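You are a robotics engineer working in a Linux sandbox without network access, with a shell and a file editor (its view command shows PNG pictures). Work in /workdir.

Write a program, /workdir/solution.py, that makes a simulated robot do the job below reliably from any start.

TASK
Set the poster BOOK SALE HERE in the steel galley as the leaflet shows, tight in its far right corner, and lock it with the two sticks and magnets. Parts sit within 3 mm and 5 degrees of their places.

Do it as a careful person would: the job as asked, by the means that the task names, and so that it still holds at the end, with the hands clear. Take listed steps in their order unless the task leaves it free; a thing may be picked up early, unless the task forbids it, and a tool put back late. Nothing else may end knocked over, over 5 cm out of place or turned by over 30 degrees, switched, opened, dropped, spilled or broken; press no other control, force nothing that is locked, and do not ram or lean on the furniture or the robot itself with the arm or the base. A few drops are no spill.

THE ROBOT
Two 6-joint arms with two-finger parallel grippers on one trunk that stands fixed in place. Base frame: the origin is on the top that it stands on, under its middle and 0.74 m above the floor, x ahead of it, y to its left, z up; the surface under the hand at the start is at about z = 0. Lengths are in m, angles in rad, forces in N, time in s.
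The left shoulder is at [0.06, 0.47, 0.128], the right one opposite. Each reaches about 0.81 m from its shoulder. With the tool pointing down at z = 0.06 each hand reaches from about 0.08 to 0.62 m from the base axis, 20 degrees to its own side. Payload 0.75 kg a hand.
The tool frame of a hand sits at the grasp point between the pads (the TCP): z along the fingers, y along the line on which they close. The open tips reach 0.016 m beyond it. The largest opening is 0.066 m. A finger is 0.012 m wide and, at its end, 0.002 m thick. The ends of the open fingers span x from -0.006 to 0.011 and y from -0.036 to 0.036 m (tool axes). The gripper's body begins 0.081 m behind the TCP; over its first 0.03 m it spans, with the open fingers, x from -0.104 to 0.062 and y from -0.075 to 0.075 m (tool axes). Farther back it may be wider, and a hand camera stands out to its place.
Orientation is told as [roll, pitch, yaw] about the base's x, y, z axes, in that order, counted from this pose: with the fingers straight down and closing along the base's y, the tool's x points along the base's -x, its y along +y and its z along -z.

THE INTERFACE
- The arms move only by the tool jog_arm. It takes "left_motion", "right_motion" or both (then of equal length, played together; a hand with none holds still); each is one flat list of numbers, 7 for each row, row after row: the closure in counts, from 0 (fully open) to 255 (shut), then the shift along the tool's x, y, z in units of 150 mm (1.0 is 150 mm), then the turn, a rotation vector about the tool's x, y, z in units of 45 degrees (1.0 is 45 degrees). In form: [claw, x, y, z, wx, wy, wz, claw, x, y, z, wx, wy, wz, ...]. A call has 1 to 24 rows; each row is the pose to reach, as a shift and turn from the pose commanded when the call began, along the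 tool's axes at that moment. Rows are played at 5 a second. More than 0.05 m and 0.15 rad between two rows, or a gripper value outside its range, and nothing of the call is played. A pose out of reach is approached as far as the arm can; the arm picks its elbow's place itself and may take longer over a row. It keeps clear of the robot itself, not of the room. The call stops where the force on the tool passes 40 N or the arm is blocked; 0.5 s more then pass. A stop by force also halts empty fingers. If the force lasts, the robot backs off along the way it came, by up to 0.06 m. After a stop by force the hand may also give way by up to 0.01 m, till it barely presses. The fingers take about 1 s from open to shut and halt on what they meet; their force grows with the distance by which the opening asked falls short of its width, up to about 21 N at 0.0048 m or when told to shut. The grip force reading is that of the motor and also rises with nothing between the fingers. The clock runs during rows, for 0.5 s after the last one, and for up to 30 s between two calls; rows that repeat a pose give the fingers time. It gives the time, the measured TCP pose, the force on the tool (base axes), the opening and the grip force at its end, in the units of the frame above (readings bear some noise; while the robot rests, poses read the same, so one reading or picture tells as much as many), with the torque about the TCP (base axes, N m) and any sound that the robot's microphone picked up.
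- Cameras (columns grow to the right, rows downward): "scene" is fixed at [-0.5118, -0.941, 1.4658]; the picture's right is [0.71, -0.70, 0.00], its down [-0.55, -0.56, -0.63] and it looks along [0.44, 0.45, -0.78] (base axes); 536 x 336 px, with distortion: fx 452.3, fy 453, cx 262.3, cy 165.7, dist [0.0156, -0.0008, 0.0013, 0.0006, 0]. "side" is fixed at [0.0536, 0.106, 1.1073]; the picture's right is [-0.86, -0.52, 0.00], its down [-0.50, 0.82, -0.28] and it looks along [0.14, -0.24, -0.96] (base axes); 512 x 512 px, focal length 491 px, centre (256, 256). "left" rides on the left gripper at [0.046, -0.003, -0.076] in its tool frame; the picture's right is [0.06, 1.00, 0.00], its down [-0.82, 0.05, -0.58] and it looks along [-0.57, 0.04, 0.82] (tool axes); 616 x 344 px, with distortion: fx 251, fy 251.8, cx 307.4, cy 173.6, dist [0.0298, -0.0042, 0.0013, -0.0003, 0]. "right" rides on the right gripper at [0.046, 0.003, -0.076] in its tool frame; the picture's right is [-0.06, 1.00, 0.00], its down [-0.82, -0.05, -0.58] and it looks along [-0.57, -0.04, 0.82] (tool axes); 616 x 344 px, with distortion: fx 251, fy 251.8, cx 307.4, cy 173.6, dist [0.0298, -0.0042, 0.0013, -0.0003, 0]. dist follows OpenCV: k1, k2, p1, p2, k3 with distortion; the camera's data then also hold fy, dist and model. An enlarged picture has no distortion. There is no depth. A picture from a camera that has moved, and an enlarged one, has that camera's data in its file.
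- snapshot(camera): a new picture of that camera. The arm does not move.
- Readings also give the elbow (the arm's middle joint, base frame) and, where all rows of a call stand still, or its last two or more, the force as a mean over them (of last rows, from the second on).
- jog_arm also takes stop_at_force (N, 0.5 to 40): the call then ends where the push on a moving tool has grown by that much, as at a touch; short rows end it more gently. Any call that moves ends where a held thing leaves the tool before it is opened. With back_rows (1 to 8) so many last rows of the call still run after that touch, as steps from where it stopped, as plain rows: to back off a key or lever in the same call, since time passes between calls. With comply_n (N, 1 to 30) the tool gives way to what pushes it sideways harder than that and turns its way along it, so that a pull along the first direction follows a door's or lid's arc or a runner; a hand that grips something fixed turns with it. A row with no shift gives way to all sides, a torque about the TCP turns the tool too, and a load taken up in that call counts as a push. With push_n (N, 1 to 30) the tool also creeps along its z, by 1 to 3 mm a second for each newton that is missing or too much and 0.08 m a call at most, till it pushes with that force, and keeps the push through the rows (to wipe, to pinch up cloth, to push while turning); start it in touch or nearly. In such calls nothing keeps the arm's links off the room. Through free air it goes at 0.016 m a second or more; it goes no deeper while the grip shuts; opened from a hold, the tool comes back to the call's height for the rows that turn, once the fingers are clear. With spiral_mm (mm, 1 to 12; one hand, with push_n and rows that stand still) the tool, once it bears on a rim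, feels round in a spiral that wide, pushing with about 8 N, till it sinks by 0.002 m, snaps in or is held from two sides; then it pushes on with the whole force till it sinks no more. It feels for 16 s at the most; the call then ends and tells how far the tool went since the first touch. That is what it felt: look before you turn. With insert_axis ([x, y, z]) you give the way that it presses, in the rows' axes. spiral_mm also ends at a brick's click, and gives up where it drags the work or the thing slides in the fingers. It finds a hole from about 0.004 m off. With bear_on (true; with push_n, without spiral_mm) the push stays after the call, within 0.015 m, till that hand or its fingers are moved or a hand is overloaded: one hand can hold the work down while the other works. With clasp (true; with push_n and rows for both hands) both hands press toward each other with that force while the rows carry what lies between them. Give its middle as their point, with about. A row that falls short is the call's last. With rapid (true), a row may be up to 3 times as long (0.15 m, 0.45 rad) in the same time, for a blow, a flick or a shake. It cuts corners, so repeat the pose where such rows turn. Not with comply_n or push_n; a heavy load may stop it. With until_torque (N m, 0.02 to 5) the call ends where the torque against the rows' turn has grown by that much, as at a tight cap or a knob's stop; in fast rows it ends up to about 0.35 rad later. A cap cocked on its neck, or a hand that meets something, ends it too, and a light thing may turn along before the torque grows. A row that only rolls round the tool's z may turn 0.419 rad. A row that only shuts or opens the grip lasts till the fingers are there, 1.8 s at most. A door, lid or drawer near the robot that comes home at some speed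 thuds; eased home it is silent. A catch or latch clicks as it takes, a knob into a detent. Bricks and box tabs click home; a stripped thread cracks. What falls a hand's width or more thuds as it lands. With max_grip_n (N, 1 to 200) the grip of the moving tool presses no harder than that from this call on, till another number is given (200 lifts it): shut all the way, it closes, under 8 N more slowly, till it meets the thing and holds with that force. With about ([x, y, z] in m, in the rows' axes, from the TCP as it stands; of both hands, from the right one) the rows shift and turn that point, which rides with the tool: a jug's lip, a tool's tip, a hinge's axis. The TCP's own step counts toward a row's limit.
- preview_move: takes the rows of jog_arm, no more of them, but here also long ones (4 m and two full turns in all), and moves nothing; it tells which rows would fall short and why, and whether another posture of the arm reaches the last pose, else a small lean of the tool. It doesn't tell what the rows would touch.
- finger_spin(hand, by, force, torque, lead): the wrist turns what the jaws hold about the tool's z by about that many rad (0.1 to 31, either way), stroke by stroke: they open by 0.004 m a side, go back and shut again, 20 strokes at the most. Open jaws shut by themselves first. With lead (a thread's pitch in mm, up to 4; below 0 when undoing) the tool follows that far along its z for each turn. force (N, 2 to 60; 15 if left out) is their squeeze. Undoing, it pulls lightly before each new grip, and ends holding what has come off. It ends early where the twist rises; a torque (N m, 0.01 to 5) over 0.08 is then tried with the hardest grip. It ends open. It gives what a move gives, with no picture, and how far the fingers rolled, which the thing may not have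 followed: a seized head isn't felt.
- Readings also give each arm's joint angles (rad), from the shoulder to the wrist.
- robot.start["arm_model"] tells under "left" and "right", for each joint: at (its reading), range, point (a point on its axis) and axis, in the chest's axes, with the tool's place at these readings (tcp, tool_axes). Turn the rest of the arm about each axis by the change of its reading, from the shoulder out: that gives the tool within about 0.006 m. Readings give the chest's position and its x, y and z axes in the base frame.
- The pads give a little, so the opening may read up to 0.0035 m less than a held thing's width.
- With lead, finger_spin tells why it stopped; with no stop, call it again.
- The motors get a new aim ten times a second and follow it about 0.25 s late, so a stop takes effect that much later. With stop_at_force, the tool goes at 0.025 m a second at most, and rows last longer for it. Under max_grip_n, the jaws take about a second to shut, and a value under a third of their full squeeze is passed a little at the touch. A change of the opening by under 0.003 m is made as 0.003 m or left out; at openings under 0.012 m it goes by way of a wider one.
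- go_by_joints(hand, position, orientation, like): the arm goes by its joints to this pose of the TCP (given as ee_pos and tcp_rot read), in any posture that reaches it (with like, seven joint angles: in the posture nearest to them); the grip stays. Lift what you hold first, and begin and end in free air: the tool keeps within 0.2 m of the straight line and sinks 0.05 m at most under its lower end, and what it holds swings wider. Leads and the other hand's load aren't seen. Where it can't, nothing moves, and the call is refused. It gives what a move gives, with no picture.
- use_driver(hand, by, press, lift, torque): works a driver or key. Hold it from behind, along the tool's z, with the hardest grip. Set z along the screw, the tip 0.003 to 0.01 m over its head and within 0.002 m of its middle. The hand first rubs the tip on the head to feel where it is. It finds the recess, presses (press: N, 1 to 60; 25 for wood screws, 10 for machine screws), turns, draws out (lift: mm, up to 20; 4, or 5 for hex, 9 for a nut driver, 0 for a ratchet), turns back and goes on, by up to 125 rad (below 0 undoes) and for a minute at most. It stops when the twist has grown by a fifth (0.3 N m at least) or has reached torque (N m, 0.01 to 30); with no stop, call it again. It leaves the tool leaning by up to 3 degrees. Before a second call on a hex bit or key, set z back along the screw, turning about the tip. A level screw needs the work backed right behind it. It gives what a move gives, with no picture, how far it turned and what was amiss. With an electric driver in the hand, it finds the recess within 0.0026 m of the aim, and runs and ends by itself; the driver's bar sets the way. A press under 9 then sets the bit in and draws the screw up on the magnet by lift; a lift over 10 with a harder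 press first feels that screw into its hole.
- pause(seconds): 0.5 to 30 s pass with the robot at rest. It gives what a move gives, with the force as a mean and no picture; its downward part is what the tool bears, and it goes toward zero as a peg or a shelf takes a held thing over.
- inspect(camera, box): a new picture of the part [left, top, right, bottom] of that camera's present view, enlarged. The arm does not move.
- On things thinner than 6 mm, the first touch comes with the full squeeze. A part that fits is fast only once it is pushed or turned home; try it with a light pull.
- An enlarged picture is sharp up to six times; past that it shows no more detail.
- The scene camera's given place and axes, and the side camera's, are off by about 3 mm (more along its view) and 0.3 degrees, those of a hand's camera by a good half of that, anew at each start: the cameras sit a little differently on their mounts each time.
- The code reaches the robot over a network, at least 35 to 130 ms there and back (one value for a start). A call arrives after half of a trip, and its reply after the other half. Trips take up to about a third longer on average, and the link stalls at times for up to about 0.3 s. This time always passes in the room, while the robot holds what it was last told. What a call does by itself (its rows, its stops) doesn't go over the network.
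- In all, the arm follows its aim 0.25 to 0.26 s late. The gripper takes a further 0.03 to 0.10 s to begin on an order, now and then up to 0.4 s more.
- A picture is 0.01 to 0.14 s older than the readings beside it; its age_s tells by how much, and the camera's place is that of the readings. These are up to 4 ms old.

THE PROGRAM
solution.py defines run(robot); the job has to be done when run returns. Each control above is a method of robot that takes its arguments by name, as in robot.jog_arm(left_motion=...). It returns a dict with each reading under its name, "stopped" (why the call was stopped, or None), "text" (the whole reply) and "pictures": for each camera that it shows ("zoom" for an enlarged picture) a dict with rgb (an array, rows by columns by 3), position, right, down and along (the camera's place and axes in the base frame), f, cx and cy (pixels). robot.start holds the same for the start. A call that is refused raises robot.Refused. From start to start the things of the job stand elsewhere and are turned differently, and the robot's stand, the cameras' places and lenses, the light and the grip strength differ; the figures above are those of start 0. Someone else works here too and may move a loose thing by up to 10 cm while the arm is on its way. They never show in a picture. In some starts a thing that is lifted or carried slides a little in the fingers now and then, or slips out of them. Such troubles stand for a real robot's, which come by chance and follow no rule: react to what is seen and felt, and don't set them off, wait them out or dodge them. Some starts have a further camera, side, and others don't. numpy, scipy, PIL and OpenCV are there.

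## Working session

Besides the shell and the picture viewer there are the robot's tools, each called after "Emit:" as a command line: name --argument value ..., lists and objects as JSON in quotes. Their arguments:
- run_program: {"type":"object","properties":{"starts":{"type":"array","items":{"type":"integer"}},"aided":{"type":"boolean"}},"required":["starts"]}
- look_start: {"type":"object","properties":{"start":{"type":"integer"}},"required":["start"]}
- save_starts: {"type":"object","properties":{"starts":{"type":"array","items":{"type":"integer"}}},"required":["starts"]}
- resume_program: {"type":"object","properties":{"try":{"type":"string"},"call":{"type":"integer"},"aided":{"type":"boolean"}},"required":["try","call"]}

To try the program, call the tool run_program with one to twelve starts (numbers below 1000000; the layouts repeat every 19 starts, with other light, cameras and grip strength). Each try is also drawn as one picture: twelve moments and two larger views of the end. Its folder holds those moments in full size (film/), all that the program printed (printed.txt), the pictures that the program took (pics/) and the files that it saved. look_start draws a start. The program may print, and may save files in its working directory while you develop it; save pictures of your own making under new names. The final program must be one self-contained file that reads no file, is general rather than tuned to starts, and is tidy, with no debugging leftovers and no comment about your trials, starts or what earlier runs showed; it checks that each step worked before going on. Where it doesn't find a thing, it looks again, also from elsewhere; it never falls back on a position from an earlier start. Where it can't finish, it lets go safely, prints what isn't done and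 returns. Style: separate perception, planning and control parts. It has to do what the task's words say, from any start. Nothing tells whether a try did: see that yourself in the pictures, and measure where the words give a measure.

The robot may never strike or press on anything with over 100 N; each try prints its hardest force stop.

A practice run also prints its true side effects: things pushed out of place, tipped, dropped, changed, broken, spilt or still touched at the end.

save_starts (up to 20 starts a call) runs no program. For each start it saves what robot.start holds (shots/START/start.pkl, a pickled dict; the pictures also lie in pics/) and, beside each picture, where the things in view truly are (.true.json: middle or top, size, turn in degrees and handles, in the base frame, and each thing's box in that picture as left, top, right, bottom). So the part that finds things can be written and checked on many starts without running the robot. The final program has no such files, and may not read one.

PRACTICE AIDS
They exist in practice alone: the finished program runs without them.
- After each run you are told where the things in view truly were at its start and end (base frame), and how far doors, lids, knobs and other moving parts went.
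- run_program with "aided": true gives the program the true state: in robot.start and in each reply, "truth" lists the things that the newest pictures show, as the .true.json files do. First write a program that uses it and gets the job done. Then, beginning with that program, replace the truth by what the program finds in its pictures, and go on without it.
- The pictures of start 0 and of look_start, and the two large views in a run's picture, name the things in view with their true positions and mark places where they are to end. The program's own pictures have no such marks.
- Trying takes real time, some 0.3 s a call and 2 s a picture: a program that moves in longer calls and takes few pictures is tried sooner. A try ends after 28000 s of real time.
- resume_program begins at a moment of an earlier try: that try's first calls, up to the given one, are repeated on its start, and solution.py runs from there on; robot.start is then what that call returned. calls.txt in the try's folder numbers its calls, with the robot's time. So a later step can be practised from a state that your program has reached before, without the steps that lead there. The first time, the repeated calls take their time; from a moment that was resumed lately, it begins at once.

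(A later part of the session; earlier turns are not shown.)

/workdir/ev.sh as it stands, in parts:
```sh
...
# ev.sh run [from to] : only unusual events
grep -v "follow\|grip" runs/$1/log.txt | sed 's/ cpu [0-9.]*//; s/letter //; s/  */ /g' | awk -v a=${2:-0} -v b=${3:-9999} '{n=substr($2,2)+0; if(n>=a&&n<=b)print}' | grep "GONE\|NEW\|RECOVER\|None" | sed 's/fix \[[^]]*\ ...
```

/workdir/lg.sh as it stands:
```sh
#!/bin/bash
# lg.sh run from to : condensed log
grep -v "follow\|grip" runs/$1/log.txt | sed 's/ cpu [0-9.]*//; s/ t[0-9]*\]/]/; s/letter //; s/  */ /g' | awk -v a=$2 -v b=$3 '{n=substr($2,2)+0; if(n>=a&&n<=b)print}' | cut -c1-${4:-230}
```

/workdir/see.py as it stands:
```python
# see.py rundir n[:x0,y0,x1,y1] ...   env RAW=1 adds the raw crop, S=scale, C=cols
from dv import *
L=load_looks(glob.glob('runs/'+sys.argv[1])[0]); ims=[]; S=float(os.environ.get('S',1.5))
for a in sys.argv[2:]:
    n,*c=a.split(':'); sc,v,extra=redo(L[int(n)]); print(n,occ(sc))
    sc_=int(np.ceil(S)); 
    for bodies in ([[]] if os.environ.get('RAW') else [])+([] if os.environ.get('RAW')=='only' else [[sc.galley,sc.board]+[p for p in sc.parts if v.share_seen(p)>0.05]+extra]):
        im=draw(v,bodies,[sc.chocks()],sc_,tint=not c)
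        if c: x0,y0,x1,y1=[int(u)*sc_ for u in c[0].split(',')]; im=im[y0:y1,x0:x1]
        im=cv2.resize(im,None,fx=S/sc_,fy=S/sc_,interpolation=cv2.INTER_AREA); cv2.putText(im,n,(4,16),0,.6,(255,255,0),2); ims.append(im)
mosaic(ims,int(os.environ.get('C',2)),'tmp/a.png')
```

View /workdir/runs/014_start17/film.png

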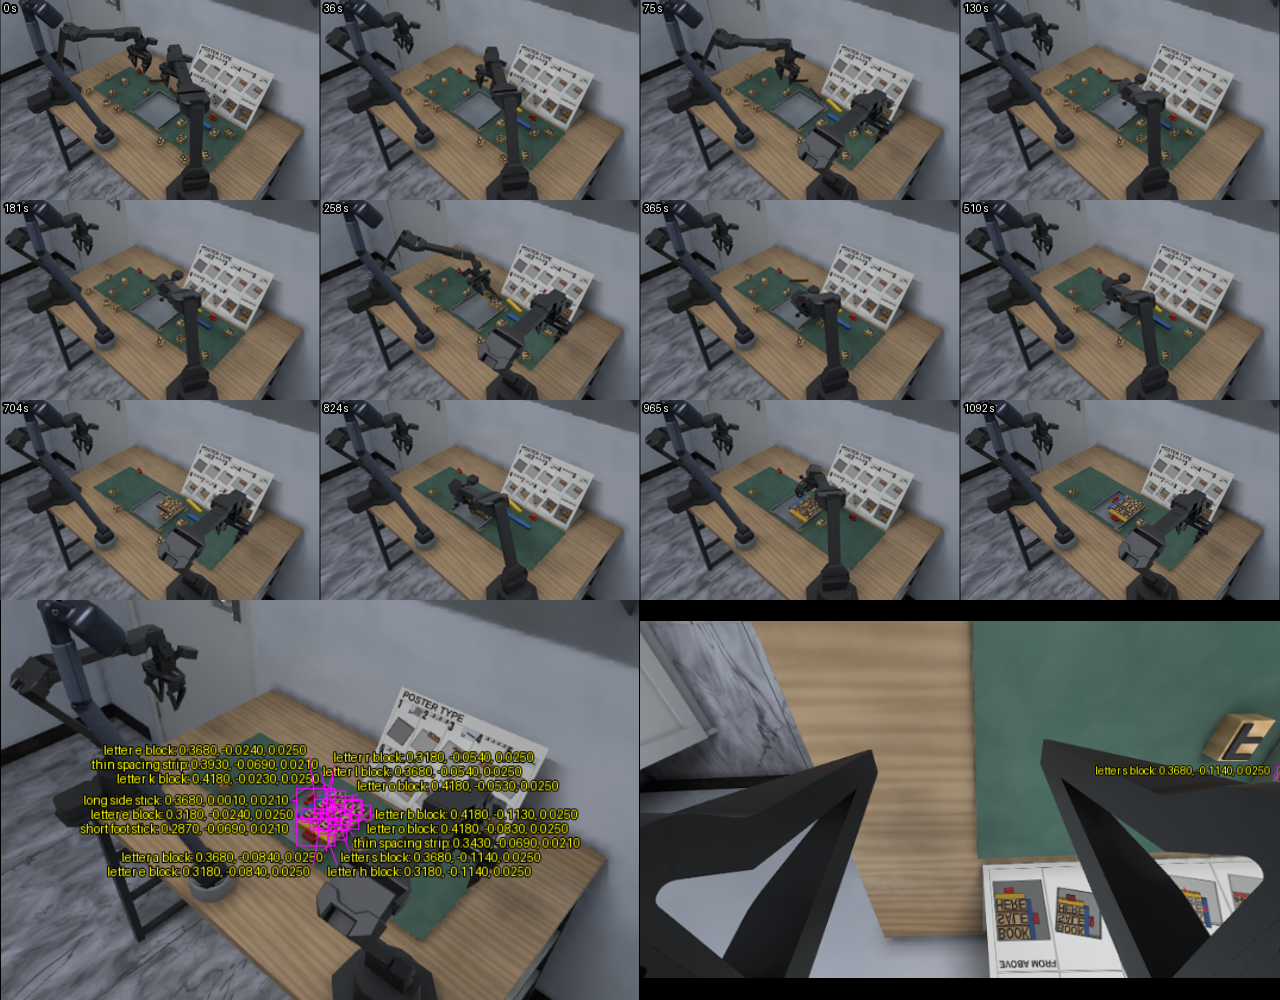

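```bash
cd /workdir; S=1.3 RAW=only python see.py 014_start17 145 146 148 149; cp tmp/a.png tmp/b.png; ./lg.sh 014_start21 128 150 200; ./lg.sh 014_start9 196 210 200;  S=1.3 RAW=only python see.py 014_start21 139 140 141 142
```

```text
145 B -0.4 -0.0 0.0 s0.90; O -0.2 0.0 -0.3 s0.88; O -0.2 0.1 0.1 s0.92; K -0.4 0.2 0.0 s0.96; stri 0.3 0.3 0.0 s0.83; S -0.3 -0.1 -0.1 s0.96; A -0.3 -0.1 0.0 s0.94; L -0.4 -0.1 0.1 s0.99; E -0.4 0.1 0.1 s0.97; stri -0.5 -0.5 0.1 s0.92; H -0.5 -0.2 0.0 s0.86; E -0.4 -0.1 0.1 s0.86; R -0.4 -0.2 -0.1 s0.82; E -0.5 0.0 0.1 s0.90; foot -0.1 0.8 -0.0 s0.99; side -0.6 -0.6 -0.4 s0.78; magn -0.7 -1.1 -0.0 s0.76; magn 0.3 0.0 0.2 s0.88;
146 B 0.1 -0.2 0.1 s0.89; O 0.1 -0.4 -0.2 s0.95; O -0.2 0.1 0.1 s0.92; K -0.4 0.2 0.0 s0.96; stri -0.7 -0.8 -0.0 s0.93; S 0.1 -0.2 -0.7 s0.85; A 0.1 -0.4 -0.1 s0.93; L -0.4 -0.1 0.1 s0.99; E -0.4 0.1 0.1 s0.97; stri 1.9 -0.8 -1.2 s0.80; H -0.2 -0.5 -0.1 s0.88; E -0.2 -0.3 0.1 s0.91; R -0.4 -0.2 -0.1 s0.82; E -0.5 0.0 0.1 s0.90; foot 0.3 0.9 -0.3 s0.99; side -0.6 -0.6 -0.4 s0.78; magn -0.8 -1.1 -0.0 s0.74; magn 0.3 0.0 0.2 s0.88;
148 B 0.1 -0.3 0.0 s0.89; O 0.1 -0.5 -0.2 s0.93; O 0.1 -0.5 -0.3 s0.95; K 0.1 -0.6 -0.1 s0.97; stri -0.2 -0.4 -0.1 s0.97; S 0.1 -0.5 -0.3 s0.98; A 0.1 -0.5 -0.1 s0.97; L 0.0 -0.5 -0.0 s0.98; E 0.1 -0.6 0.0 s0.98; stri -0.3 -0.3 -0.2 s0.96; H -0.1 -0.5 -0.1 s0.89; E -0.1 -0.4 0.1 s0.93; R 0.0 -0.5 -0.0 s0.85; E -0.0 -0.5 -0.0 s0.92; foot 0.3 0.5 -0.1 s0.95; side -0.4 -0.5 -0.1 s0.93; magn -0.9 -1.1 -0.0 s0.82; magn 0.9 0.1 -0.2 s0.82;
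149 B 0.0 -0.3 0.0 s0.94; O 0.1 -0.4 -0.2 s0.96; O 0.1 -0.5 -0.3 s0.87; K 0.1 -0.6 -0.1 s0.41; stri -0.2 -0.4 -0.1 s0.97; S 0.0 -0.4 -0.3 s0.95; A 0.0 -0.4 -0.2 s0.95; L -0.0 -0.5 -0.0 s0.99; E 0.1 -0.6 0.0 s0.98; stri -0.3 -0.3 -0.2 s0.96; H -0.2 -0.4 -0.1 s0.97; E -0.2 -0.3 0.0 s0.97; R -0.0 -0.5 -0.2 s0.94; E -0.1 -0.4 -0.0 s0.90; foot 0.6 0.5 -0.0 s0.79; side -0.4 -0.5 -0.1 s0.93; magn -0.2 -2.0 -0.1 s0.78; magn 0.9 0.1 -0.2 s0.82;
[537 p128] look l fix [-0. 0.3 -1.1] 0.2 | foot 0.2 -0.2 -0.0 s0.88; side -0.0 0.2 -0.1 s0.67; magn -0.1 -1.3 0.0 s0.81;
[537 p128] plan the side magnet RELAY right cost 4.6 magnet(375 -342 24 y-49 t1 s0.80 b0.0) w 8 gap 32 lean -0
[540 p129] look r fix [-1.9 -0.4 -1.2] 0.2 | foot 0.2 -0.2 -0.0 s0.88; side -0.0 0.2 -0.1 s0.67; magn -0.1 -1.3 0.0 s0.81;
[540 p129] plan the side magnet RELAY right cost 8.2 magnet(377 -343 24 y-49 t1 s0.91 b0.0) w 8 gap 32 lean -0
[546 p130] look r fix [-1.4 -0.9 -1.9] 0.2 load [ 1.6 -0.2 -0.5] [-0.6 1.4 -0.3] s0.82 | foot 0.1 -0.2 -0.0 s0.82; side -0.0 0.2 -0.1 s0.67; magn -0.1 -1.2 -0.1 s0.74;
[553 p131] look r fix [-1.4 -0.7 -2.6] 0.1 | foot -0.0 -0.4 0.0 s0.89; side -0.0 0.2 -0.1 s0.67; magn 0.1 -1.0 -0.3 s0.70;
[553 p131] plan the side magnet FETCH left cost 5.2 magnet(251 -89 23 y0 t0 s0.87 b0.0) w 8 gap 32 lean -28
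[557 p132] look l fix [ 0.5 2.2 -2.5] 0.1 | foot 0.1 -0.2 0.0 s0.71; side -0.0 0.2 -0.1 s0.67; magn 0.2 -1.0 -0.0 s0.71;
[557 p132] plan the side magnet FETCH left cost 4.6 magnet(251 -89 23 y-0 t0 s0.95 b0.0) w 8 gap 32 lean -28
[565 p133] look l fix [ 0. 0.9 -0.6] 0.2 load [0.6 0.1 0.4] [ 0.2 -0.4 -0.1] s0.86 | foot 0.1 -0.2 0.0 s0.71; side 0.1 -0.5 0.2 s0.67; magn 0.2 -1.0 -0.0 s0.71;
[573 p134] look l fix [ 3. -1.2 -0.6] 0.5 | side -0.1 -0.2 -0.0 s0.84; magn 0.2 -1.0 -0.0 s0.83; magn 4.2 0.0 0.3 s0.87;
[573 p134] plan the strip after SALE LOOK right cost 0.7
[577 p135] look r fix [ 0.5 -1.5 -0.4] 0.2 | side -0.1 -0.2 -0.0 s0.84; magn -0.1 -1.1 -0.0 s0.83; magn 4.2 0.0 0.3 s0.87;
[577 p135] plan the side magnet FETCH left cost 3.1 magnet(370 122 27 y1 t0 s0.87 b0.0) w 8 gap 16 lean -0
[581 p136] look l fix [ 3.2 -1.5 -0.7] 0.4 | side -0.2 -0.3 0.0 s0.74; magn -0.1 -1.1 -0.0 s0.73; magn 3.9 0.1 -0.4 s0.75;
[581 p136] plan the side magnet FETCH left cost 2.2 magnet(370 122 27 y0 t0 s0.75 b0.0) w 8 gap 16 lean -0
[587 p137] look l fix [ 3.3 -1.5 -0.9] 0.3 load [ 0.3 0.2 -1.4] [-0.3 1.5 -0.1] s0.81 | foot 0.2 -0.3 -0.0 s0.98; side -0.2 -0.3 0.2 s0.64; magn -0.1 -1.1 -0.0 s0.73;
[594 p138] look l fix [ 3.1 -1.5 -0.6] 0.3 | side -0.2 -0.4 -0.1 s0.76; magn -0.1 -1.1 -0.0 s0.69; magn -0.7 0.3 -1.1 s0.70;
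[594 p138] plan the strip after SALE LOOK right cost 0.7
[598 p139] look r fix [ 0.4 -1.7 -0.5] 0.3 | side -0.2 -0.4 -0.1 s0.76; magn -0.4 -1.3 -0.0 s0.91; magn -0.7 0.3 -1.1 s0.70;
[598 p139] plan 1 (B) of BOOK LOOK right cost 0.6
[598 p139] plan 1 (B) of BOOK LOOK right cost 0.6
[600 p140] look r fix [ 0.6 -1.1 -0.6] 0.2 | side -0.2 -0.4 -0.1 s0.76; magn -0.5 -1.3 -0.0 s0.73; magn -0.7 0.3 -1.1 s0.70;
[600 p140] plan 3 (O) of BOOK LOOK left cost 0.7
[603 p141] look l fix [ 3.2 -3.2 -0.1] 0.3 | side 0.4 0.2 0.2 s0.78; magn -0.7 -1.4 -0.0 s0.80; magn -0.5 1.1 -0.5 s0.73;
[603 p141] plan the strip after SALE LOOK left cost 0.6
[605 p142] look l fix [ 2.9 -2.8 -0.2] 0.2 | side -0.4 0.2 -0.0 s0.66; magn -1.4 -1.9 -0.1 s0.76; magn -0.2 1.2 -0.5 s0.90;
[605 p142] plan None None
[605 p142] RECOVER None
[855 p196] look l fix [-0.7 1.4 -0.6] 0.2 | side -2.2 0.1 -0.3 s0.78; magn -0.8 -1.0 0.4 s0.78; magn 2.2 0.4 -0.4 s0.76;
[855 p196] plan the side magnet FETCH left cost 3.5 magnet(373 21 27 y180 t0 s0.76 b0.0) w 8 gap 16 lean -7
[863 p197] look l fix [-0.8 0.9 -0.7] 0.2 load [-1.1 -0.1 -1.8] [-0.3 1.6 0. ] s0.76 | foot 0.2 -0.1 -0.1 s0.95; side -2.2 0.2 -0.3 s0.86; magn -0.8 -1.0 0.4 s0.78;
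[872 p198] look l fix [-0.1 0.8 -0.7] 0.3 | side -2.0 0.1 -0.2 s0.77; magn -0.8 -1.0 0.4 s0.81; magn 1.2 0.4 -0.7 s0.81;
[872 p198] plan the strip after SALE LOOK left cost 0.7
[875 p199] look l fix [-0.6 1.8 -0.7] 0.3 | side -2.1 0.1 -0.2 s0.79; magn -1.0 -0.8 0.3 s0.81; magn 1.2 0.5 -0.6 s0.89;
[875 p199] plan 1 (B) of BOOK LOOK right cost 0.7
[875 p199] plan 1 (B) of BOOK LOOK right cost 0.7
[878 p200] look r fix [ 0.4 -0. -1.3] 0.8 | side -2.1 0.1 -0.2 s0.79; magn -1.1 -0.7 0.3 s0.74; magn 1.2 0.5 -0.6 s0.89;
[878 p200] plan 3 (O) of BOOK LOOK right cost 0.4
[880 p201] look r fix [ 0.4 -0.5 -0.8] 0.6 | side -2.1 0.1 -0.2 s0.79; magn -1.2 -0.6 0.3 s0.87; magn 1.2 0.5 -0.6 s0.89;
[880 p201] plan the strip after SALE LOOK right cost 0.6
[882 p202] look r fix [ 0.7 -0.5 -0.4] 0.3 | side -2.1 0.1 -0.2 s0.79; magn -1.5 0.1 0.2 s0.76; magn 1.2 0.5 -0.6 s0.89;
[882 p202] plan the side stick LOOK right cost 0.6
[884 p203] look r fix [ 1. -0.6 -0.1] 0.4 | side -2.2 -0.2 0.2 s0.99; magn -1.5 0.1 0.2 s0.76; magn 1.6 0.4 0.0 s0.84;
[884 p203] plan the foot magnet LOOK right cost 0.7
[886 p204] look r fix [ 0.3 1.1 -0.7] 0.5 | side -2.2 -0.1 0.2 s0.57; magn -0.3 0.4 0.1 s0.75; magn 1.6 0.4 0.0 s0.84;
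[886 p204] plan None None
[886 p204] RECOVER "something is in the hand's way"
139 B 0.1 -0.1 0.2 s0.92; O 0.1 -0.2 -0.1 s0.84; O 0.1 -0.1 0.1 s0.89; K 0.0 -0.0 -0.1 s0.95; stri 0.4 0.3 -0.0 s0.92; S -0.1 -0.3 -0.1 s0.92; A -0.0 -0.2 -0.0 s0.97; L -0.1 -0.2 0.0 s0.99; E -0.1 0.0 0.2 s0.96; stri -0.2 -0.3 0.0 s0.97; H -0.2 -0.2 -0.0 s0.85; E -0.2 -0.1 -0.1 s0.91; R -0.1 -0.2 -0.1 s0.88; E -0.2 -0.0 0.1 s0.88; foot 0.1 -0.4 0.0 s0.99; side -0.2 -0.4 -0.1 s0.76; magn -0.4 -1.3 -0.0 s0.91; magn -0.7 0.3 -1.1 s0.70;
140 B -0.1 -0.4 -0.2 s0.93; O 0.0 -0.5 -0.3 s0.97; O 0.1 -0.1 0.1 s0.89; K 0.0 -0.0 -0.1 s0.95; stri 0.4 0.3 -0.0 s0.92; S 0.1 -0.4 -0.4 s0.86; A 0.1 -0.3 -0.3 s0.96; L -0.1 -0.2 0.0 s0.99; E -0.1 0.0 0.2 s0.96; stri -0.2 -0.3 0.0 s0.97; H -0.2 -0.2 -0.2 s0.91; E -0.1 -0.1 -0.1 s0.93; R -0.1 -0.2 -0.1 s0.88; E -0.2 -0.0 0.1 s0.88; foot 0.5 -0.5 -0.2 s0.95; side -0.2 -0.4 -0.1 s0.76; magn -0.5 -1.3 -0.0 s0.73; magn -0.7 0.3 -1.1 s0.70;
141 B -0.1 -0.4 -0.2 s0.93; O -0.1 -0.4 -0.3 s0.97; O -0.1 -0.2 0.0 s0.98; K -0.1 -0.2 -0.1 s0.96; stri -0.9 0.0 -0.0 s0.96; S 0.1 -0.4 -0.4 s0.86; A -0.1 -0.3 -0.2 s0.95; L -0.3 -0.2 0.1 s0.95; E -0.2 -0.1 -0.2 s0.87; stri -0.2 -0.3 0.0 s0.97; H -0.2 -0.2 -0.2 s0.91; E -0.3 -0.1 -0.1 s0.96; R -0.3 -0.2 -0.2 s0.89; E -0.5 -0.2 -0.0 s0.92; foot 0.3 -0.5 -0.1 s0.94; side 0.4 0.2 0.2 s0.78; magn -0.7 -1.4 -0.0 s0.80; magn -0.5 1.1 -0.5 s0.73;
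142 B -0.1 -0.4 -0.2 s0.93; O -0.1 -0.4 -0.4 s0.91; O -0.1 -0.2 0.3 s0.84; K -0.1 -0.2 -0.1 s0.96; stri 0.0 0.1 -0.1 s0.96; S 0.1 -0.4 -0.4 s0.86; A -0.2 -0.2 -0.3 s0.97; L -0.3 -0.2 -0.1 s0.97; E -0.2 -0.0 -0.0 s0.97; stri -0.3 0.3 -0.1 s0.97; H -0.3 -0.2 -0.2 s0.92; E -0.4 -0.1 -0.1 s0.93; R -0.3 -0.1 -0.1 s0.92; E -0.3 0.0 -0.1 s0.91; foot 0.1 -0.1 -0.1 s1.00; side -0.4 0.2 -0.0 s0.66; magn -1.4 -1.9 -0.1 s0.76; magn -0.2 1.2 -0.5 s0.90;
```

View /workdir/tmp/b.png

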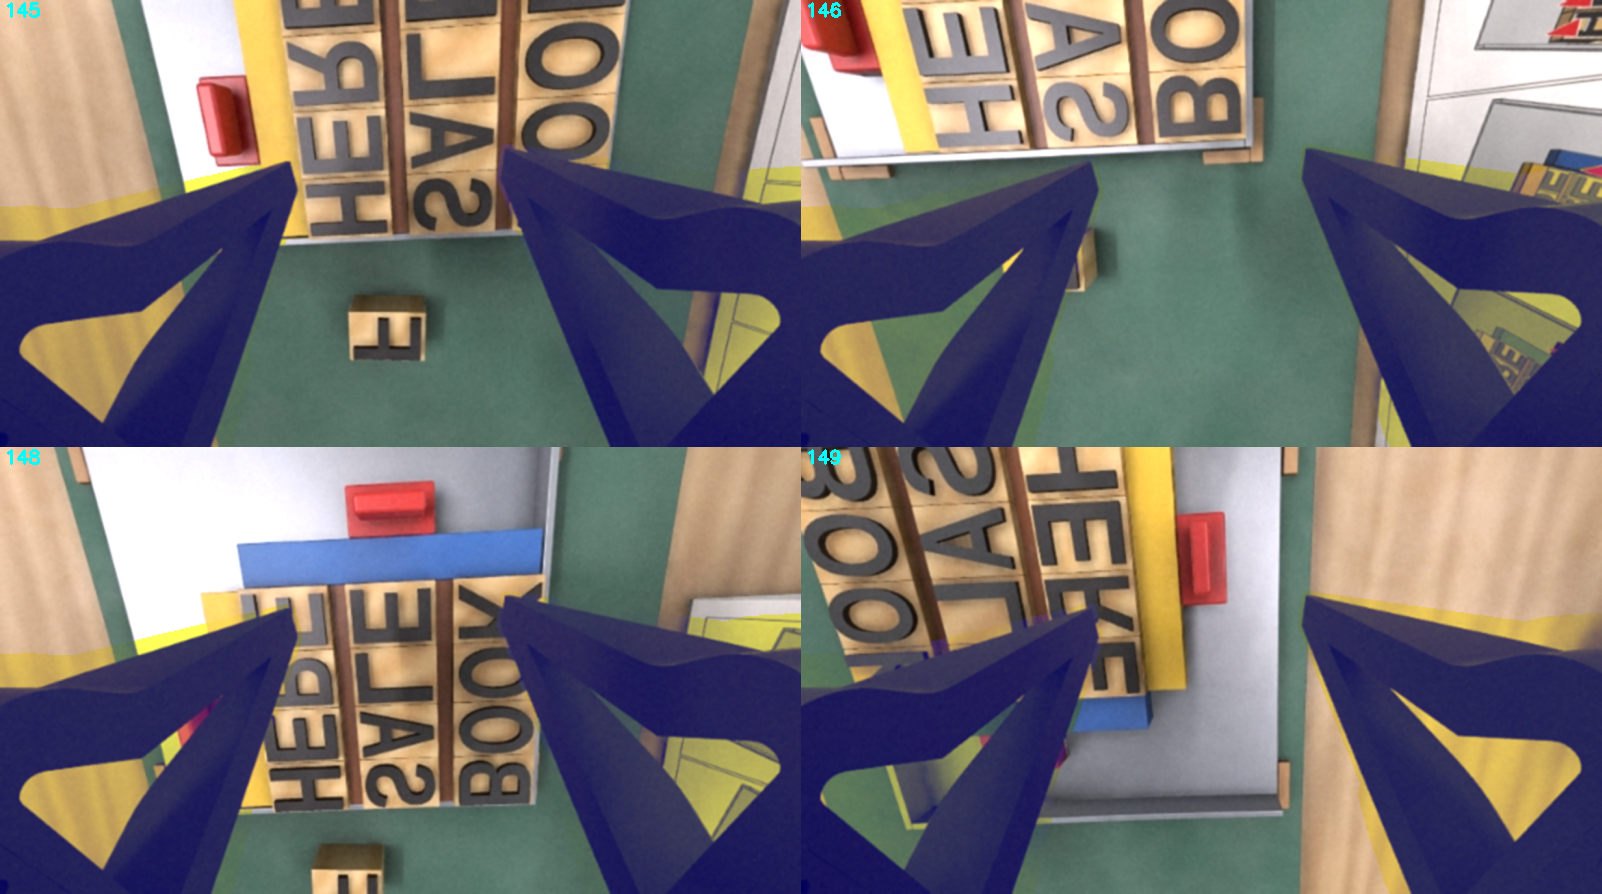

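View /workdir/tmp/a.png

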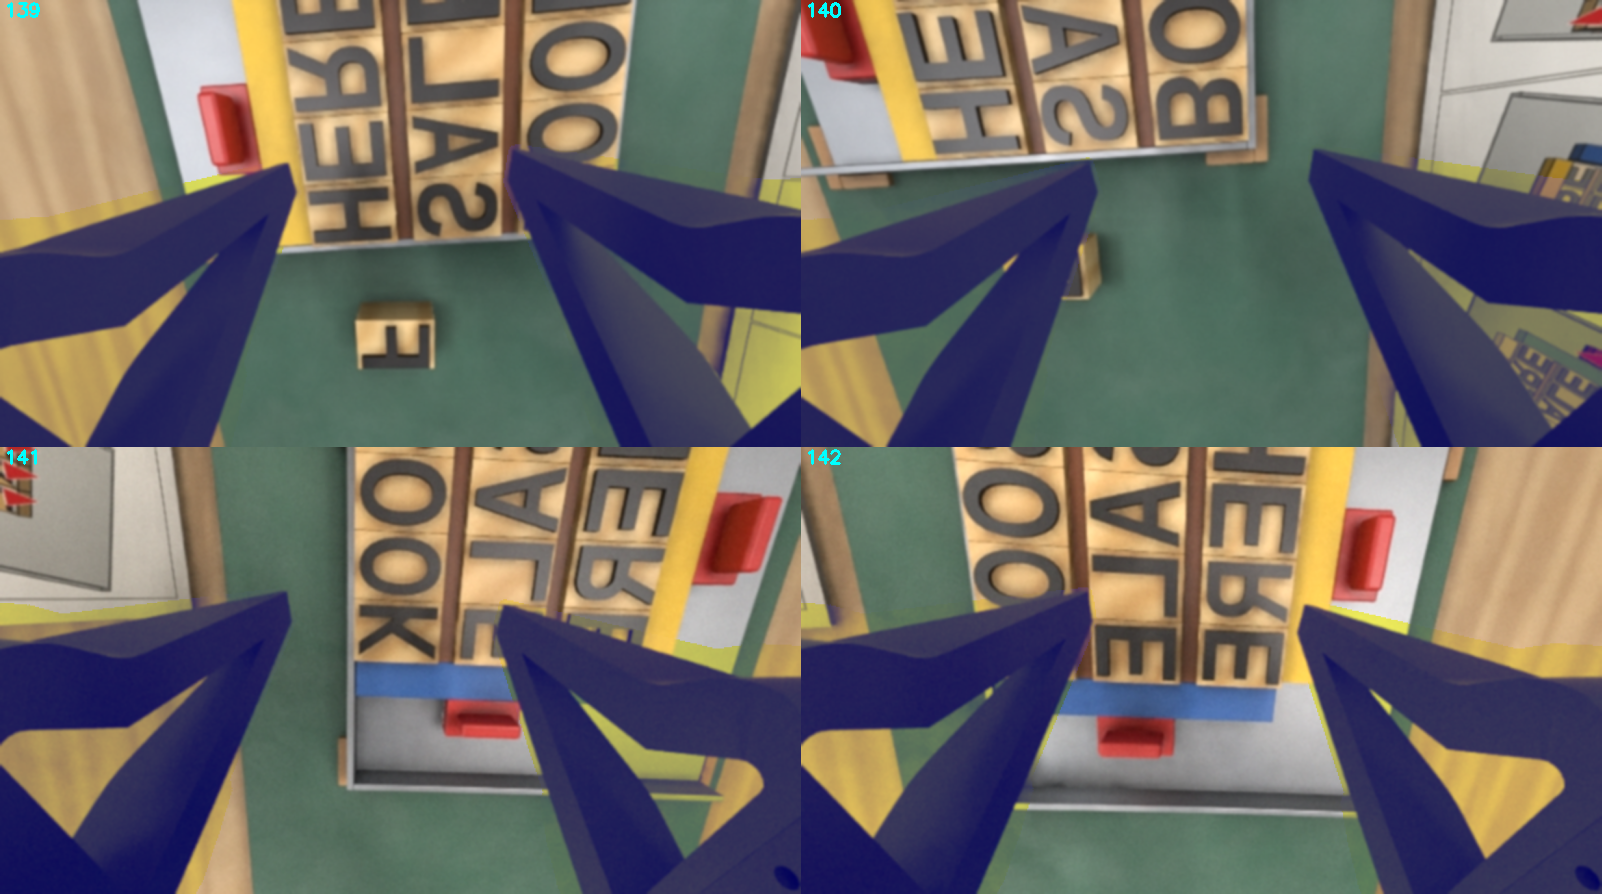

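```bash
cd /workdir; w(){ sed 's/ cpu [0-9.]*//; s/letter //; s/  */ /g; s/|.*\(magn[^;]*;\)$/| \1/' runs/$1/log.txt | awk -v a=$2 -v b=$3 '{n=substr($1,2)+0; if(n>=a&&n<=b)print}' | cut -c1-170; }; w 014_start17 538 586; echo; w 014_start21 565 574; echo; w 014_start33 618 700
```

```text
[538 p137 t984] look r fix [ 0.2 0.2 -0.6] 0.3 load [-0.6 0.2 -1.3] [ 0.4 0.5 -0.9] s0.61 | E 0.0 -0.6 -0.0 s0.87; foot 0.7 -0.8 -0.9 s0.71; side 0.2 -0.5 -0.1 s0.98;
[539 p137 t986] follow r [ 0.5 -0.5 -20.2] to [263.9 -74.2 54.2] miss [-0.1 -0.8 -0. ] rot 0.2 gap 7.1
[540 p137 t988] follow r [ 0.1 0.8 -20. ] to [263.9 -74.2 34.2] miss [-0.2 -0.9 -0.1] rot 0.3 gap 7.1
[541 p137 t990] follow r [ 9.2 0.7 -5.9] to [272.9 -74.3 28.2] miss [-0.7 -1.2 3.6] rot 0.1 F gap 7.1
[542 p137 t992] grip 15 -> 14.9
[543 p137 t993] follow r [ 0. 0. 48.] to [272.3 -75.3 79.8] miss [0.4 0.1 1.4] rot 0.1 gap 14.9
[544 p137 t995] grip 66 -> 65.7
[545 p138 t995] look r fix [-0.4 0.7 -1.1] 0.3 | magn -0.2 -1.6 -0.7 s0.71;
[545 p138 t995] plan the foot magnet FETCH right cost 2.1 magnet(271 -76 27 y89 t0 s0.71 b0.0) w 8 gap 16 lean -0
[546 p138 t997] follow r [ -0.1 0.4 -24.8] to [270.5 -75.6 56.1] miss [ 0.7 -0.8 0.9] rot 0.1 gap 16.1
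[547 p138 t999] follow r [ -0.7 0.8 -24.9] to [270.5 -75.6 32.1] miss [ 0.9 -1.3 -0.5] rot 0.2 gap 16.1
[548 p138 t1000] follow r [-0.9 1.4 0.5] to [270.5 -75.6 32.1] miss [ 0.5 -0.9 -0.3] rot 0.2 gap 16.1
[549 p138 t1001] grip 0 -> 7.1
[550 p138 t1003] follow r [-1.3 1.1 48. ] to [270.6 -75.5 80.1] miss [ 0.4 0.1 -0.4] rot 0.1 gap 7.1
[551 p138 t1005] follow r [-7.3 0.5 -3.8] to [263.7 -74.9 76. ] miss [-0.5 1.6 -0.9] rot 0.1 gap 7.1
[552 p139 t1005] look r fix [-0.3 0.7 -1. ] 0.4 load [-1.4 -0. -0.9] [ 0.4 0.1 -0.3] s0.73 | E -0.2 0.2 -0.2 s0.95; foot 0.4 -0.0 -0.7 s0.61; side 0.1 -0.5 -0.1 s0.89;
[553 p139 t1007] follow r [ 2.1 -0.2 -19.2] to [263.7 -74.9 56. ] miss [-0.5 -0.1 -0.7] rot 0.2 gap 7.1
[554 p139 t1008] follow r [ 0.5 0.1 -19.3] to [263.7 -74.9 36. ] miss [-0.2 0.1 -0.9] rot 0.2 gap 7.1
[555 p139 t1011] follow r [ 9.3 -0.3 -5.1] to [272.7 -75. 30. ] miss [-0.9 -0.4 2.4] rot 0.1 F gap 7.1
[556 p139 t1012] grip 15 -> 14.9
[557 p139 t1014] follow r [ 0. 0. 48.] to [272. -75.2 80.4] miss [-0.1 -0.3 1.6] rot 0.2 gap 14.9
[558 p139 t1015] grip 66 -> 65.7
[559 p140 t1015] look r fix [-0.5 0.1 -1.4] 0.3 | magn -0.4 -0.9 -0.1 s0.76;
[559 p140 t1015] plan the side magnet FETCH left cost 1.1 magnet(515 290 24 y72 t1 s0.78 b0.0) w 8 gap 32 lean -14
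[560 p140 t1020] follow r [ -7.5 -396.5 105.2] to [ 260. -470.2 188. ] miss [ 0.7 0.3 -0.1] rot 0.1 gap 65.7
[561 p140 t1023] follow l [ 253.2 -174.2 -109.7] to [514.6 289.5 77.3] miss [ 0.8 -1. 1.5] rot 0.2 gap 65.7
[562 p141 t1023] look l fix [ 0.6 0.8 -0.1] 0.1 | magn -0.4 -0.9 -0.1 s0.76;
[562 p141 t1023] plan the side magnet FETCH left cost 0.4 magnet(513 288 25 y72 t1 s0.88 b0.0) w 8 gap 32 lean -14
[563 p141 t1025] follow l [ -1.2 -0.6 -24.9] to [513.6 288.3 53.8] miss [0.8 0. 0.7] rot 0.3 gap 31.9
[564 p141 t1027] follow l [ -1. -0.1 -24.7] to [513.4 288.4 29.8] miss [ 0. -0. -0.3] rot 0.2 gap 31.9
[565 p141 t1028] grip 0 -> 7.1
[566 p141 t1030] follow l [ 0.3 -0. 48.2] to [513.8 288.3 77.8] miss [-0.5 0.9 0.2] rot 0.1 gap 7.1
[568 p141 t1038] follow l [-147.3 -271.2 -2.3] to [374.9 23.8 75.8] miss [ 0.5 -0.7 2.7] rot 0.3 gap 7.1
[569 p142 t1038] look l fix [0.5 0.8 0.2] 0.2 load [-0.5 0. -0. ] [ 0.3 -0.3 -0.1] s0.90 | magn -0.4 -0.9 -0.1 s0.76;
[570 p142 t1040] follow l [ 0.2 1.9 -22.7] to [375.4 23.9 55.9] miss [-0.2 1.6 -0.7] rot 0.2 gap 7.1
[571 p142 t1042] RECOVER 'stopped in row 5 (left hand): the force on the tool passed its limit at 40 N (the readings are from after the stop); the commanded pose is now t
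[574 p142 t1045] follow l [ 0. 0. 25.8] to [372.2 24.6 77.4] miss [-0.2 1. 0.2] rot 0.1 gap 7.1
[575 p142 t1047] follow l [ 3.2 -1.3 -1.7] to [375.4 23.9 75.9] miss [0.3 1.1 0.5] rot 0.2 gap 7.1
[576 p143 t1047] look l fix [ 1.2 -1.5 0.1] 0.2 load [ 1.2 -0.1 -0.2] [ 0.4 0.2 -0.2] s0.87 | magn -0.4 -0.9 -0.1 s0.76;
[577 p143 t1049] follow l [ -1.3 2.8 -21. ] to [374.3 23.8 55.4] miss [ 0.7 -0.7 -0.8] rot 0.1 gap 7.1
[578 p143 t1051] follow l [ -0.7 0.7 -19.2] to [374.3 23.8 35.4] miss [ 0.1 0.8 -1.8] rot 0.2 gap 7.1
[579 p143 t1052] follow l [-0.1 -0.7 1.8] to [374.3 23.8 35.4] miss [-0.5 0.3 -2. ] rot 0.3 gap 7.1
[580 p143 t1054] follow l [ 0.4 -0.3 2. ] to [374.3 23.8 35.4] miss [-0.4 0.8 -0.6] rot 0.3 gap 7.1
[581 p143 t1056] follow l [ 0.2 -9.8 -5.4] to [374.2 14.8 29.4] miss [0.5 3.9 3.9] rot 0.6 F gap 7.1
[582 p143 t1057] grip 15 -> 14.9
[583 p143 t1059] follow l [ 0. 0. 48.] to [375.3 17.8 81.8] miss [ 0.4 -0.3 0.2] rot 0.2 gap 14.9
[584 p143 t1060] grip 66 -> 65.7
[585 p144 t1060] look l fix [ 1.5 -1.6 -0.2] 0.3 | magn 0.3 0.0 0.2 s0.88;
[585 p144 t1060] plan the strip after SALE LOOK right cost 0.7

[565 p133 t1033] look l fix [ 0. 0.9 -0.6] 0.2 load [0.6 0.1 0.4] [ 0.2 -0.4 -0.1] s0.86 | magn 0.2 -1.0 -0.0 s0.71;
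[566 p133 t1034] follow l [ -1.4 -0.6 -17.4] to [366. 128.9 56.1] miss [-0.4 0.8 -0.9] rot 0.2 gap 7.0
[567 p133 t1036] follow l [ 0.4 -0.8 -19.1] to [366. 128.9 36.1] miss [-0.5 0.7 -2.6] rot 0.2 gap 7.0
[568 p133 t1038] follow l [ 0.5 -0.6 2.5] to [366. 128.9 36.1] miss [ 0.1 0.6 -1.2] rot 0.1 gap 7.0
[569 p133 t1040] follow l [ 0. -9.6 -4.8] to [366.1 119.9 30.1] miss [1.7 5.4 3.5] rot 0.6 F gap 7.0
[570 p133 t1041] grip 15 -> 15.0
[571 p133 t1042] follow l [ 0. 0. 48.] to [366.6 122.7 81.4] miss [-0.2 -0.3 1.4] rot 0.2 gap 15.0
[572 p133 t1044] grip 66 -> 66.0
[573 p134 t1044] look l fix [ 3. -1.2 -0.6] 0.5 | magn 4.2 0.0 0.3 s0.87;
[573 p134 t1044] plan the strip after SALE LOOK right cost 0.7

[618 p151 t1077] grip 66 -> 65.9
[619 p152 t1077] look r fix [ 1.5 -0.9 -1.9] 0.2 | magn -1.2 1.0 0.6 s0.65;
[619 p152 t1077] plan the foot magnet PUSH right cost 0.8 [ 1. -0. 0.] gap 26 lean 26 ['magnet']
[620 p152 t1081] follow r [-24.8 0.6 -17.7] to [243.4 -71.7 66.4] miss [-0.6 0.3 -1.4] rot 0.2 gap 65.9
[621 p153 t1081] look r fix [ 0.4 -2.2 -2.5] 0.3 | magn -1.2 1.0 0.6 s0.62;
[621 p153 t1081] plan the foot magnet PUSH right cost 0.1 [ 1. -0. 0.] gap 26 lean 26 ['magnet']
[622 p153 t1083] follow r [ -0.1 1.6 -20.2] to [243.4 -71.7 42.4] miss [-0. 0.2 -0.3] rot 0.2 gap 25.9
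[623 p153 t1085] follow r [ -0. -0.2 -23.7] to [243.4 -71.7 18.4] miss [-0.1 -0.3 0.8] rot 0.2 gap 25.9
[624 p153 t1086] RECOVER 'stopped in row 5 (right hand): the force on the tool passed its limit at 40 N (the readings are from after the stop); the commanded pose is now 
[627 p153 t1090] grip 66 -> 65.9
[628 p154 t1090] look r fix [-0.4 -2.8 -2.8] 0.2 | magn -0.8 1.4 0.4 s0.63;
[628 p154 t1090] plan the foot magnet LOOK right cost 0.7
[630 p154 t1097] follow r [-7. -1.4 22.3] to [247.3 -72.9 85. ] miss [-1. 0.3 -0.5] rot 0.1 gap 65.9
[631 p155 t1097] look r fix [ 0.6 -5.4 -2.9] 0.5 | magn 0.3 3.7 0.0 s0.89;
[631 p155 t1097] plan the foot magnet FETCH right cost 3.5 magnet(268 -69 27 y90 t0 s0.89 b0.0) w 8 gap 16 lean -0
[633 p155 t1107] follow r [31. -3.1 -1.8] to [267.7 -69.3 80.1] miss [0.1 0.3 0.1] rot 0.2 gap 65.9
[634 p156 t1107] look r fix [ 0.7 -1.4 -1.5] 0.2 | magn 0.1 3.5 -0.1 s0.80;
[634 p156 t1107] plan the foot magnet FETCH right cost 2.2 magnet(267 -69 27 y89 t0 s0.80 b0.0) w 8 gap 16 lean -0
[635 p156 t1109] follow r [ 0.7 -0. -22.3] to [267.5 -69.5 56.1] miss [ 1. 0.5 -1.2] rot 0.1 gap 15.7
[636 p156 t1111] follow r [ -1.1 -0.4 -22.8] to [267.4 -69.4 32.1] miss [0.3 0.6 0.4] rot 0.3 gap 15.7
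[637 p156 t1112] grip 0 -> 7.2
[638 p156 t1114] follow r [-1.1 -0.6 47.6] to [267.5 -69.5 80.1] miss [ 0.7 -0.1 -0.8] rot 0.1 gap 7.2
[639 p156 t1115] follow r [-8. -2.6 -2.8] to [260.3 -72.3 76.5] miss [ 0.7 0.2 -1.9] rot 0.1 gap 7.2
[640 p157 t1115] look r fix [ 0.9 -1.2 -1.9] 0.3 load [-0.1 0.2 -0.6] [0.4 2.6 0.1] s0.64 | E -0.2 0.5 -0.1 s0.99; foot 0.3 0.3 0.1 s0.65; side 0.1 -0.3 -0.0 s0.91;
[641 p157 t1117] follow r [ 1.3 -1.1 -17.6] to [260.3 -72.3 56.5] miss [-0.1 0.8 -0.8] rot 0.1 gap 7.2
[642 p157 t1118] follow r [ 0.1 -0.8 -19.2] to [260.3 -72.3 36.5] miss [-0.5 -0.4 -0.4] rot 0.3 gap 7.2
[643 p157 t1120] follow r [ 9.5 0.3 -5.6] to [269.3 -72.4 30.5] miss [-0.6 0.4 2. ] rot 0.3 F gap 7.2
[644 p157 t1122] grip 15 -> 15.2
[645 p157 t1124] follow r [ 0. 0. 48.] to [269.4 -71.3 80.3] miss [-0.1 -0.2 0.7] rot 0.2 gap 15.2
[646 p157 t1125] grip 66 -> 66.0
[647 p158 t1125] look r fix [ 0.6 -1.4 -1.9] 0.2 | magn -0.1 0.2 -0.2 s0.79;
[647 p158 t1125] plan the side magnet FETCH left cost 1.1 magnet(384 367 24 y76 t19 s0.65 b0.0) w 8 gap 32 lean -14
[648 p158 t1129] follow r [ -3.3 -396.8 105.4] to [ 260. -469.9 188.2] miss [-0.5 0.6 0.4] rot 0.1 gap 66.0
[649 p158 t1133] follow l [ 107.4 -94.9 -114. ] to [374.4 368. 76.2] miss [-0.4 0.3 -1.9] rot 0.5 gap 66.0
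[650 p159 t1133] look l fix [-0.2 0.3 -0.8] 0.5 | magn -0.1 0.2 -0.2 s0.79;
[650 p159 t1133] plan the side magnet FETCH left cost 0.3 magnet(385 367 25 y76 t19 s0.78 b0.0) w 8 gap 32 lean -14
[651 p159 t1135] follow l [ 5.3 -1.1 -20.1] to [379.7 368.2 53.5] miss [ 0.5 -0.4 -1. ] rot 0.2 gap 32.0
[652 p159 t1136] follow l [ 3.5 -0.3 -22.7] to [383.8 367.6 29.9] miss [ 0.6 0.7 -0.8] rot 0.3 gap 32.0
[653 p159 t1138] grip 0 -> 7.2
[654 p159 t1139] follow l [-8.4 0.4 48.2] to [375.7 368.9 77.2] miss [-0.3 0.1 -1.6] rot 0.3 gap 7.2
[656 p159 t1148] follow l [ -9.3 -351.2 -0.7] to [370.3 25.1 75. ] miss [0. 1. 1.2] rot 0.3 gap 7.2
[657 p160 t1148] look l fix [-1.2 -1.1 0.2] 0.3 load [2. 0.1 0.3] [ 0.2 0.9 -0.2] s0.90 | magn -0.1 0.2 -0.2 s0.79;
[658 p160 t1150] follow l [ -0.2 -1.2 -21.6] to [368.3 25.2 54.9] miss [-0.5 0.1 -1.4] rot 0.3 gap 7.2
[659 p160 t1152] follow l [ 0.5 -0.1 -18.6] to [368.3 25.2 34.9] miss [-0.4 0.2 -0.3] rot 0.4 gap 7.2
[660 p160 t1154] follow l [ 0.3 -9.3 -5.7] to [368.2 16.3 28.9] miss [1.5 0.4 5.2] rot 0.5 F gap 7.2
[661 p160 t1155] grip 15 -> 15.2
[662 p160 t1156] follow l [ 0. 0. 48.] to [369.7 16.6 82.1] miss [ 1.4 -1.1 -0.2] rot 0.3 gap 15.2
[663 p160 t1158] grip 66 -> 66.0
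[664 p161 t1158] look l fix [-0.8 -1. -0.2] 0.2 | magn 0.7 0.2 0.3 s0.81;
[664 p161 t1158] plan the strip after SALE LOOK right cost 0.7
[666 p161 t1165] follow l [-101.1 450.7 109.6] to [260. 470.1 188.2] miss [0.3 0.4 0.2] rot 0.2 gap 66.0
[668 p161 t1172] follow r [ 52.9 396.7 -105.7] to [324.3 -72.6 85. ] miss [-0.2 0.6 1.6] rot 0.2 gap 66.0
[669 p162 t1172] look r fix [ 0.3 -3.6 -0.9] 0.2 | magn 1.2 1.9 -0.3 s0.73;
[669 p162 t1172] plan the side magnet PUSH left cost 2.6 [-0. -1. 0.] gap 26 lean 22 ['magnet']
[671 p162 t1179] follow r [ -51. -400.4 103.9] to [ 260. -469.9 188.2] miss [-0.4 0.3 0.3] rot 0.2 gap 66.0
[672 p162 t1183] follow l [ 108.9 -424.7 -122.2] to [372.6 42.8 66.1] miss [-0.1 0.1 0.6] rot 0.3 gap 66.0
[673 p163 t1183] look l fix [-0.1 0.3 0.4] 0.1 | magn 1.2 1.9 -0.3 s0.83;
[673 p163 t1183] plan the side magnet PUSH left cost 1.9 [-0. -1. 0.] gap 26 lean 22 ['magnet']
[674 p163 t1185] follow l [ 1.3 -1.2 -24.9] to [372.6 42.8 42.1] miss [ 0.3 0.3 -1.1] rot 0.3 gap 26.0
[675 p163 t1187] follow l [ -0.4 -0.3 -22.9] to [372.6 42.8 18.1] miss [ 0.9 -0.4 -0.3] rot 0.2 gap 26.0
[676 p163 t1188] RECOVER 'stopped in row 6 (left hand): the force on the tool passed its limit at 40 N (the readings are from after the stop); the commanded pose is now t
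[679 p163 t1191] grip 66 -> 66.0
[680 p164 t1191] look l fix [0.2 1.4 0.3] 0.1 | magn 1.2 1.3 -0.2 s0.84;
[680 p164 t1191] plan the side magnet PUSH left cost 3.3 [-0. -1. 0.] gap 26 lean 22 ['magnet']
[681 p164 t1193] follow l [ 1.9 4.4 -11.3] to [372.6 42.2 42.1] miss [ 0.3 -0.7 0.6] rot 0.1 gap 26.0
[682 p164 t1195] follow l [ -0.3 0.7 -24.6] to [372.6 42.2 18.1] miss [0. 1.1 0.9] rot 0.2 gap 26.0
[683 p164 t1196] RECOVER 'stopped in row 6 (left hand): the force on the tool passed its limit at 40 N (the readings are from after the stop); the commanded pose is now t
[686 p164 t1199] grip 66 -> 66.0
[687 p165 t1199] look l fix [-0.1 2.3 0.3] 0.1 | magn 1.6 0.5 -0.2 s0.82;
[687 p165 t1199] plan the side magnet FETCH left cost 4.1 magnet(373 19 27 y179 t0 s0.82 b0.0) w 8 gap 16 lean -7
[688 p165 t1204] follow l [ -3.1 -19.8 26.2] to [372.8 18.4 80.3] miss [ 0.7 -0.2 0.5] rot 0.2 gap 66.0
[689 p166 t1204] look l fix [-0.6 0.6 0.4] 0.2 | magn 2.0 0.1 -0.6 s0.76;
[689 p166 t1204] plan the foot stick LOOK right cost 0.8
[691 p166 t1211] follow l [-104.7 450.3 107.8] to [260. 470.1 188.2] miss [-0.2 0.7 1.1] rot 0.1 gap 66.0
[693 p166 t1218] follow r [ -3.2 396.5 -105.6] to [268.3 -73.1 85. ] miss [-0.1 1.2 0.9] rot 0.4 gap 66.0
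[694 p167 t1218] look r fix [ 0.5 -2.5 -1.6] 0.2 | magn 2.0 0.1 -0.6 s0.76;
[694 p167 t1218] plan the foot stick LOOK right cost 0.8
[695 p167 t1222] follow r [29.9 24.4 -0.7] to [288.3 -53.1 85. ] miss [-0.2 0.1 1.4] rot 0.2 gap 66.0
[696 p168 t1222] look r fix [-0.7 0.8 0.4] 0.2 | magn 2.0 0.1 -0.6 s0.90;
[696 p168 t1222] plan the foot stick LOOK left cost 0.8
[697 p168 t1227] follow r [ -25.4 -427.4 104.5] to [ 260. -469.9 188.2] miss [-0.3 -0.4 -0.3] rot 0.1 gap 66.0
[698 p168 t1232] follow l [ 25.1 -515.3 -106.4] to [288.3 -53.1 85. ] miss [-0.1 0.2 0.8] rot 0.1 gap 66.0
[699 p169 t1232] look l fix [-2.1 0.9 -0.3] 0.5 | magn 2.1 0.1 -0.6 s0.90;
[699 p169 t1232] plan the foot stick PUSH left cost 3.8 [-0. -1. 0.] gap 0 lean 26 ['foot stick']
```

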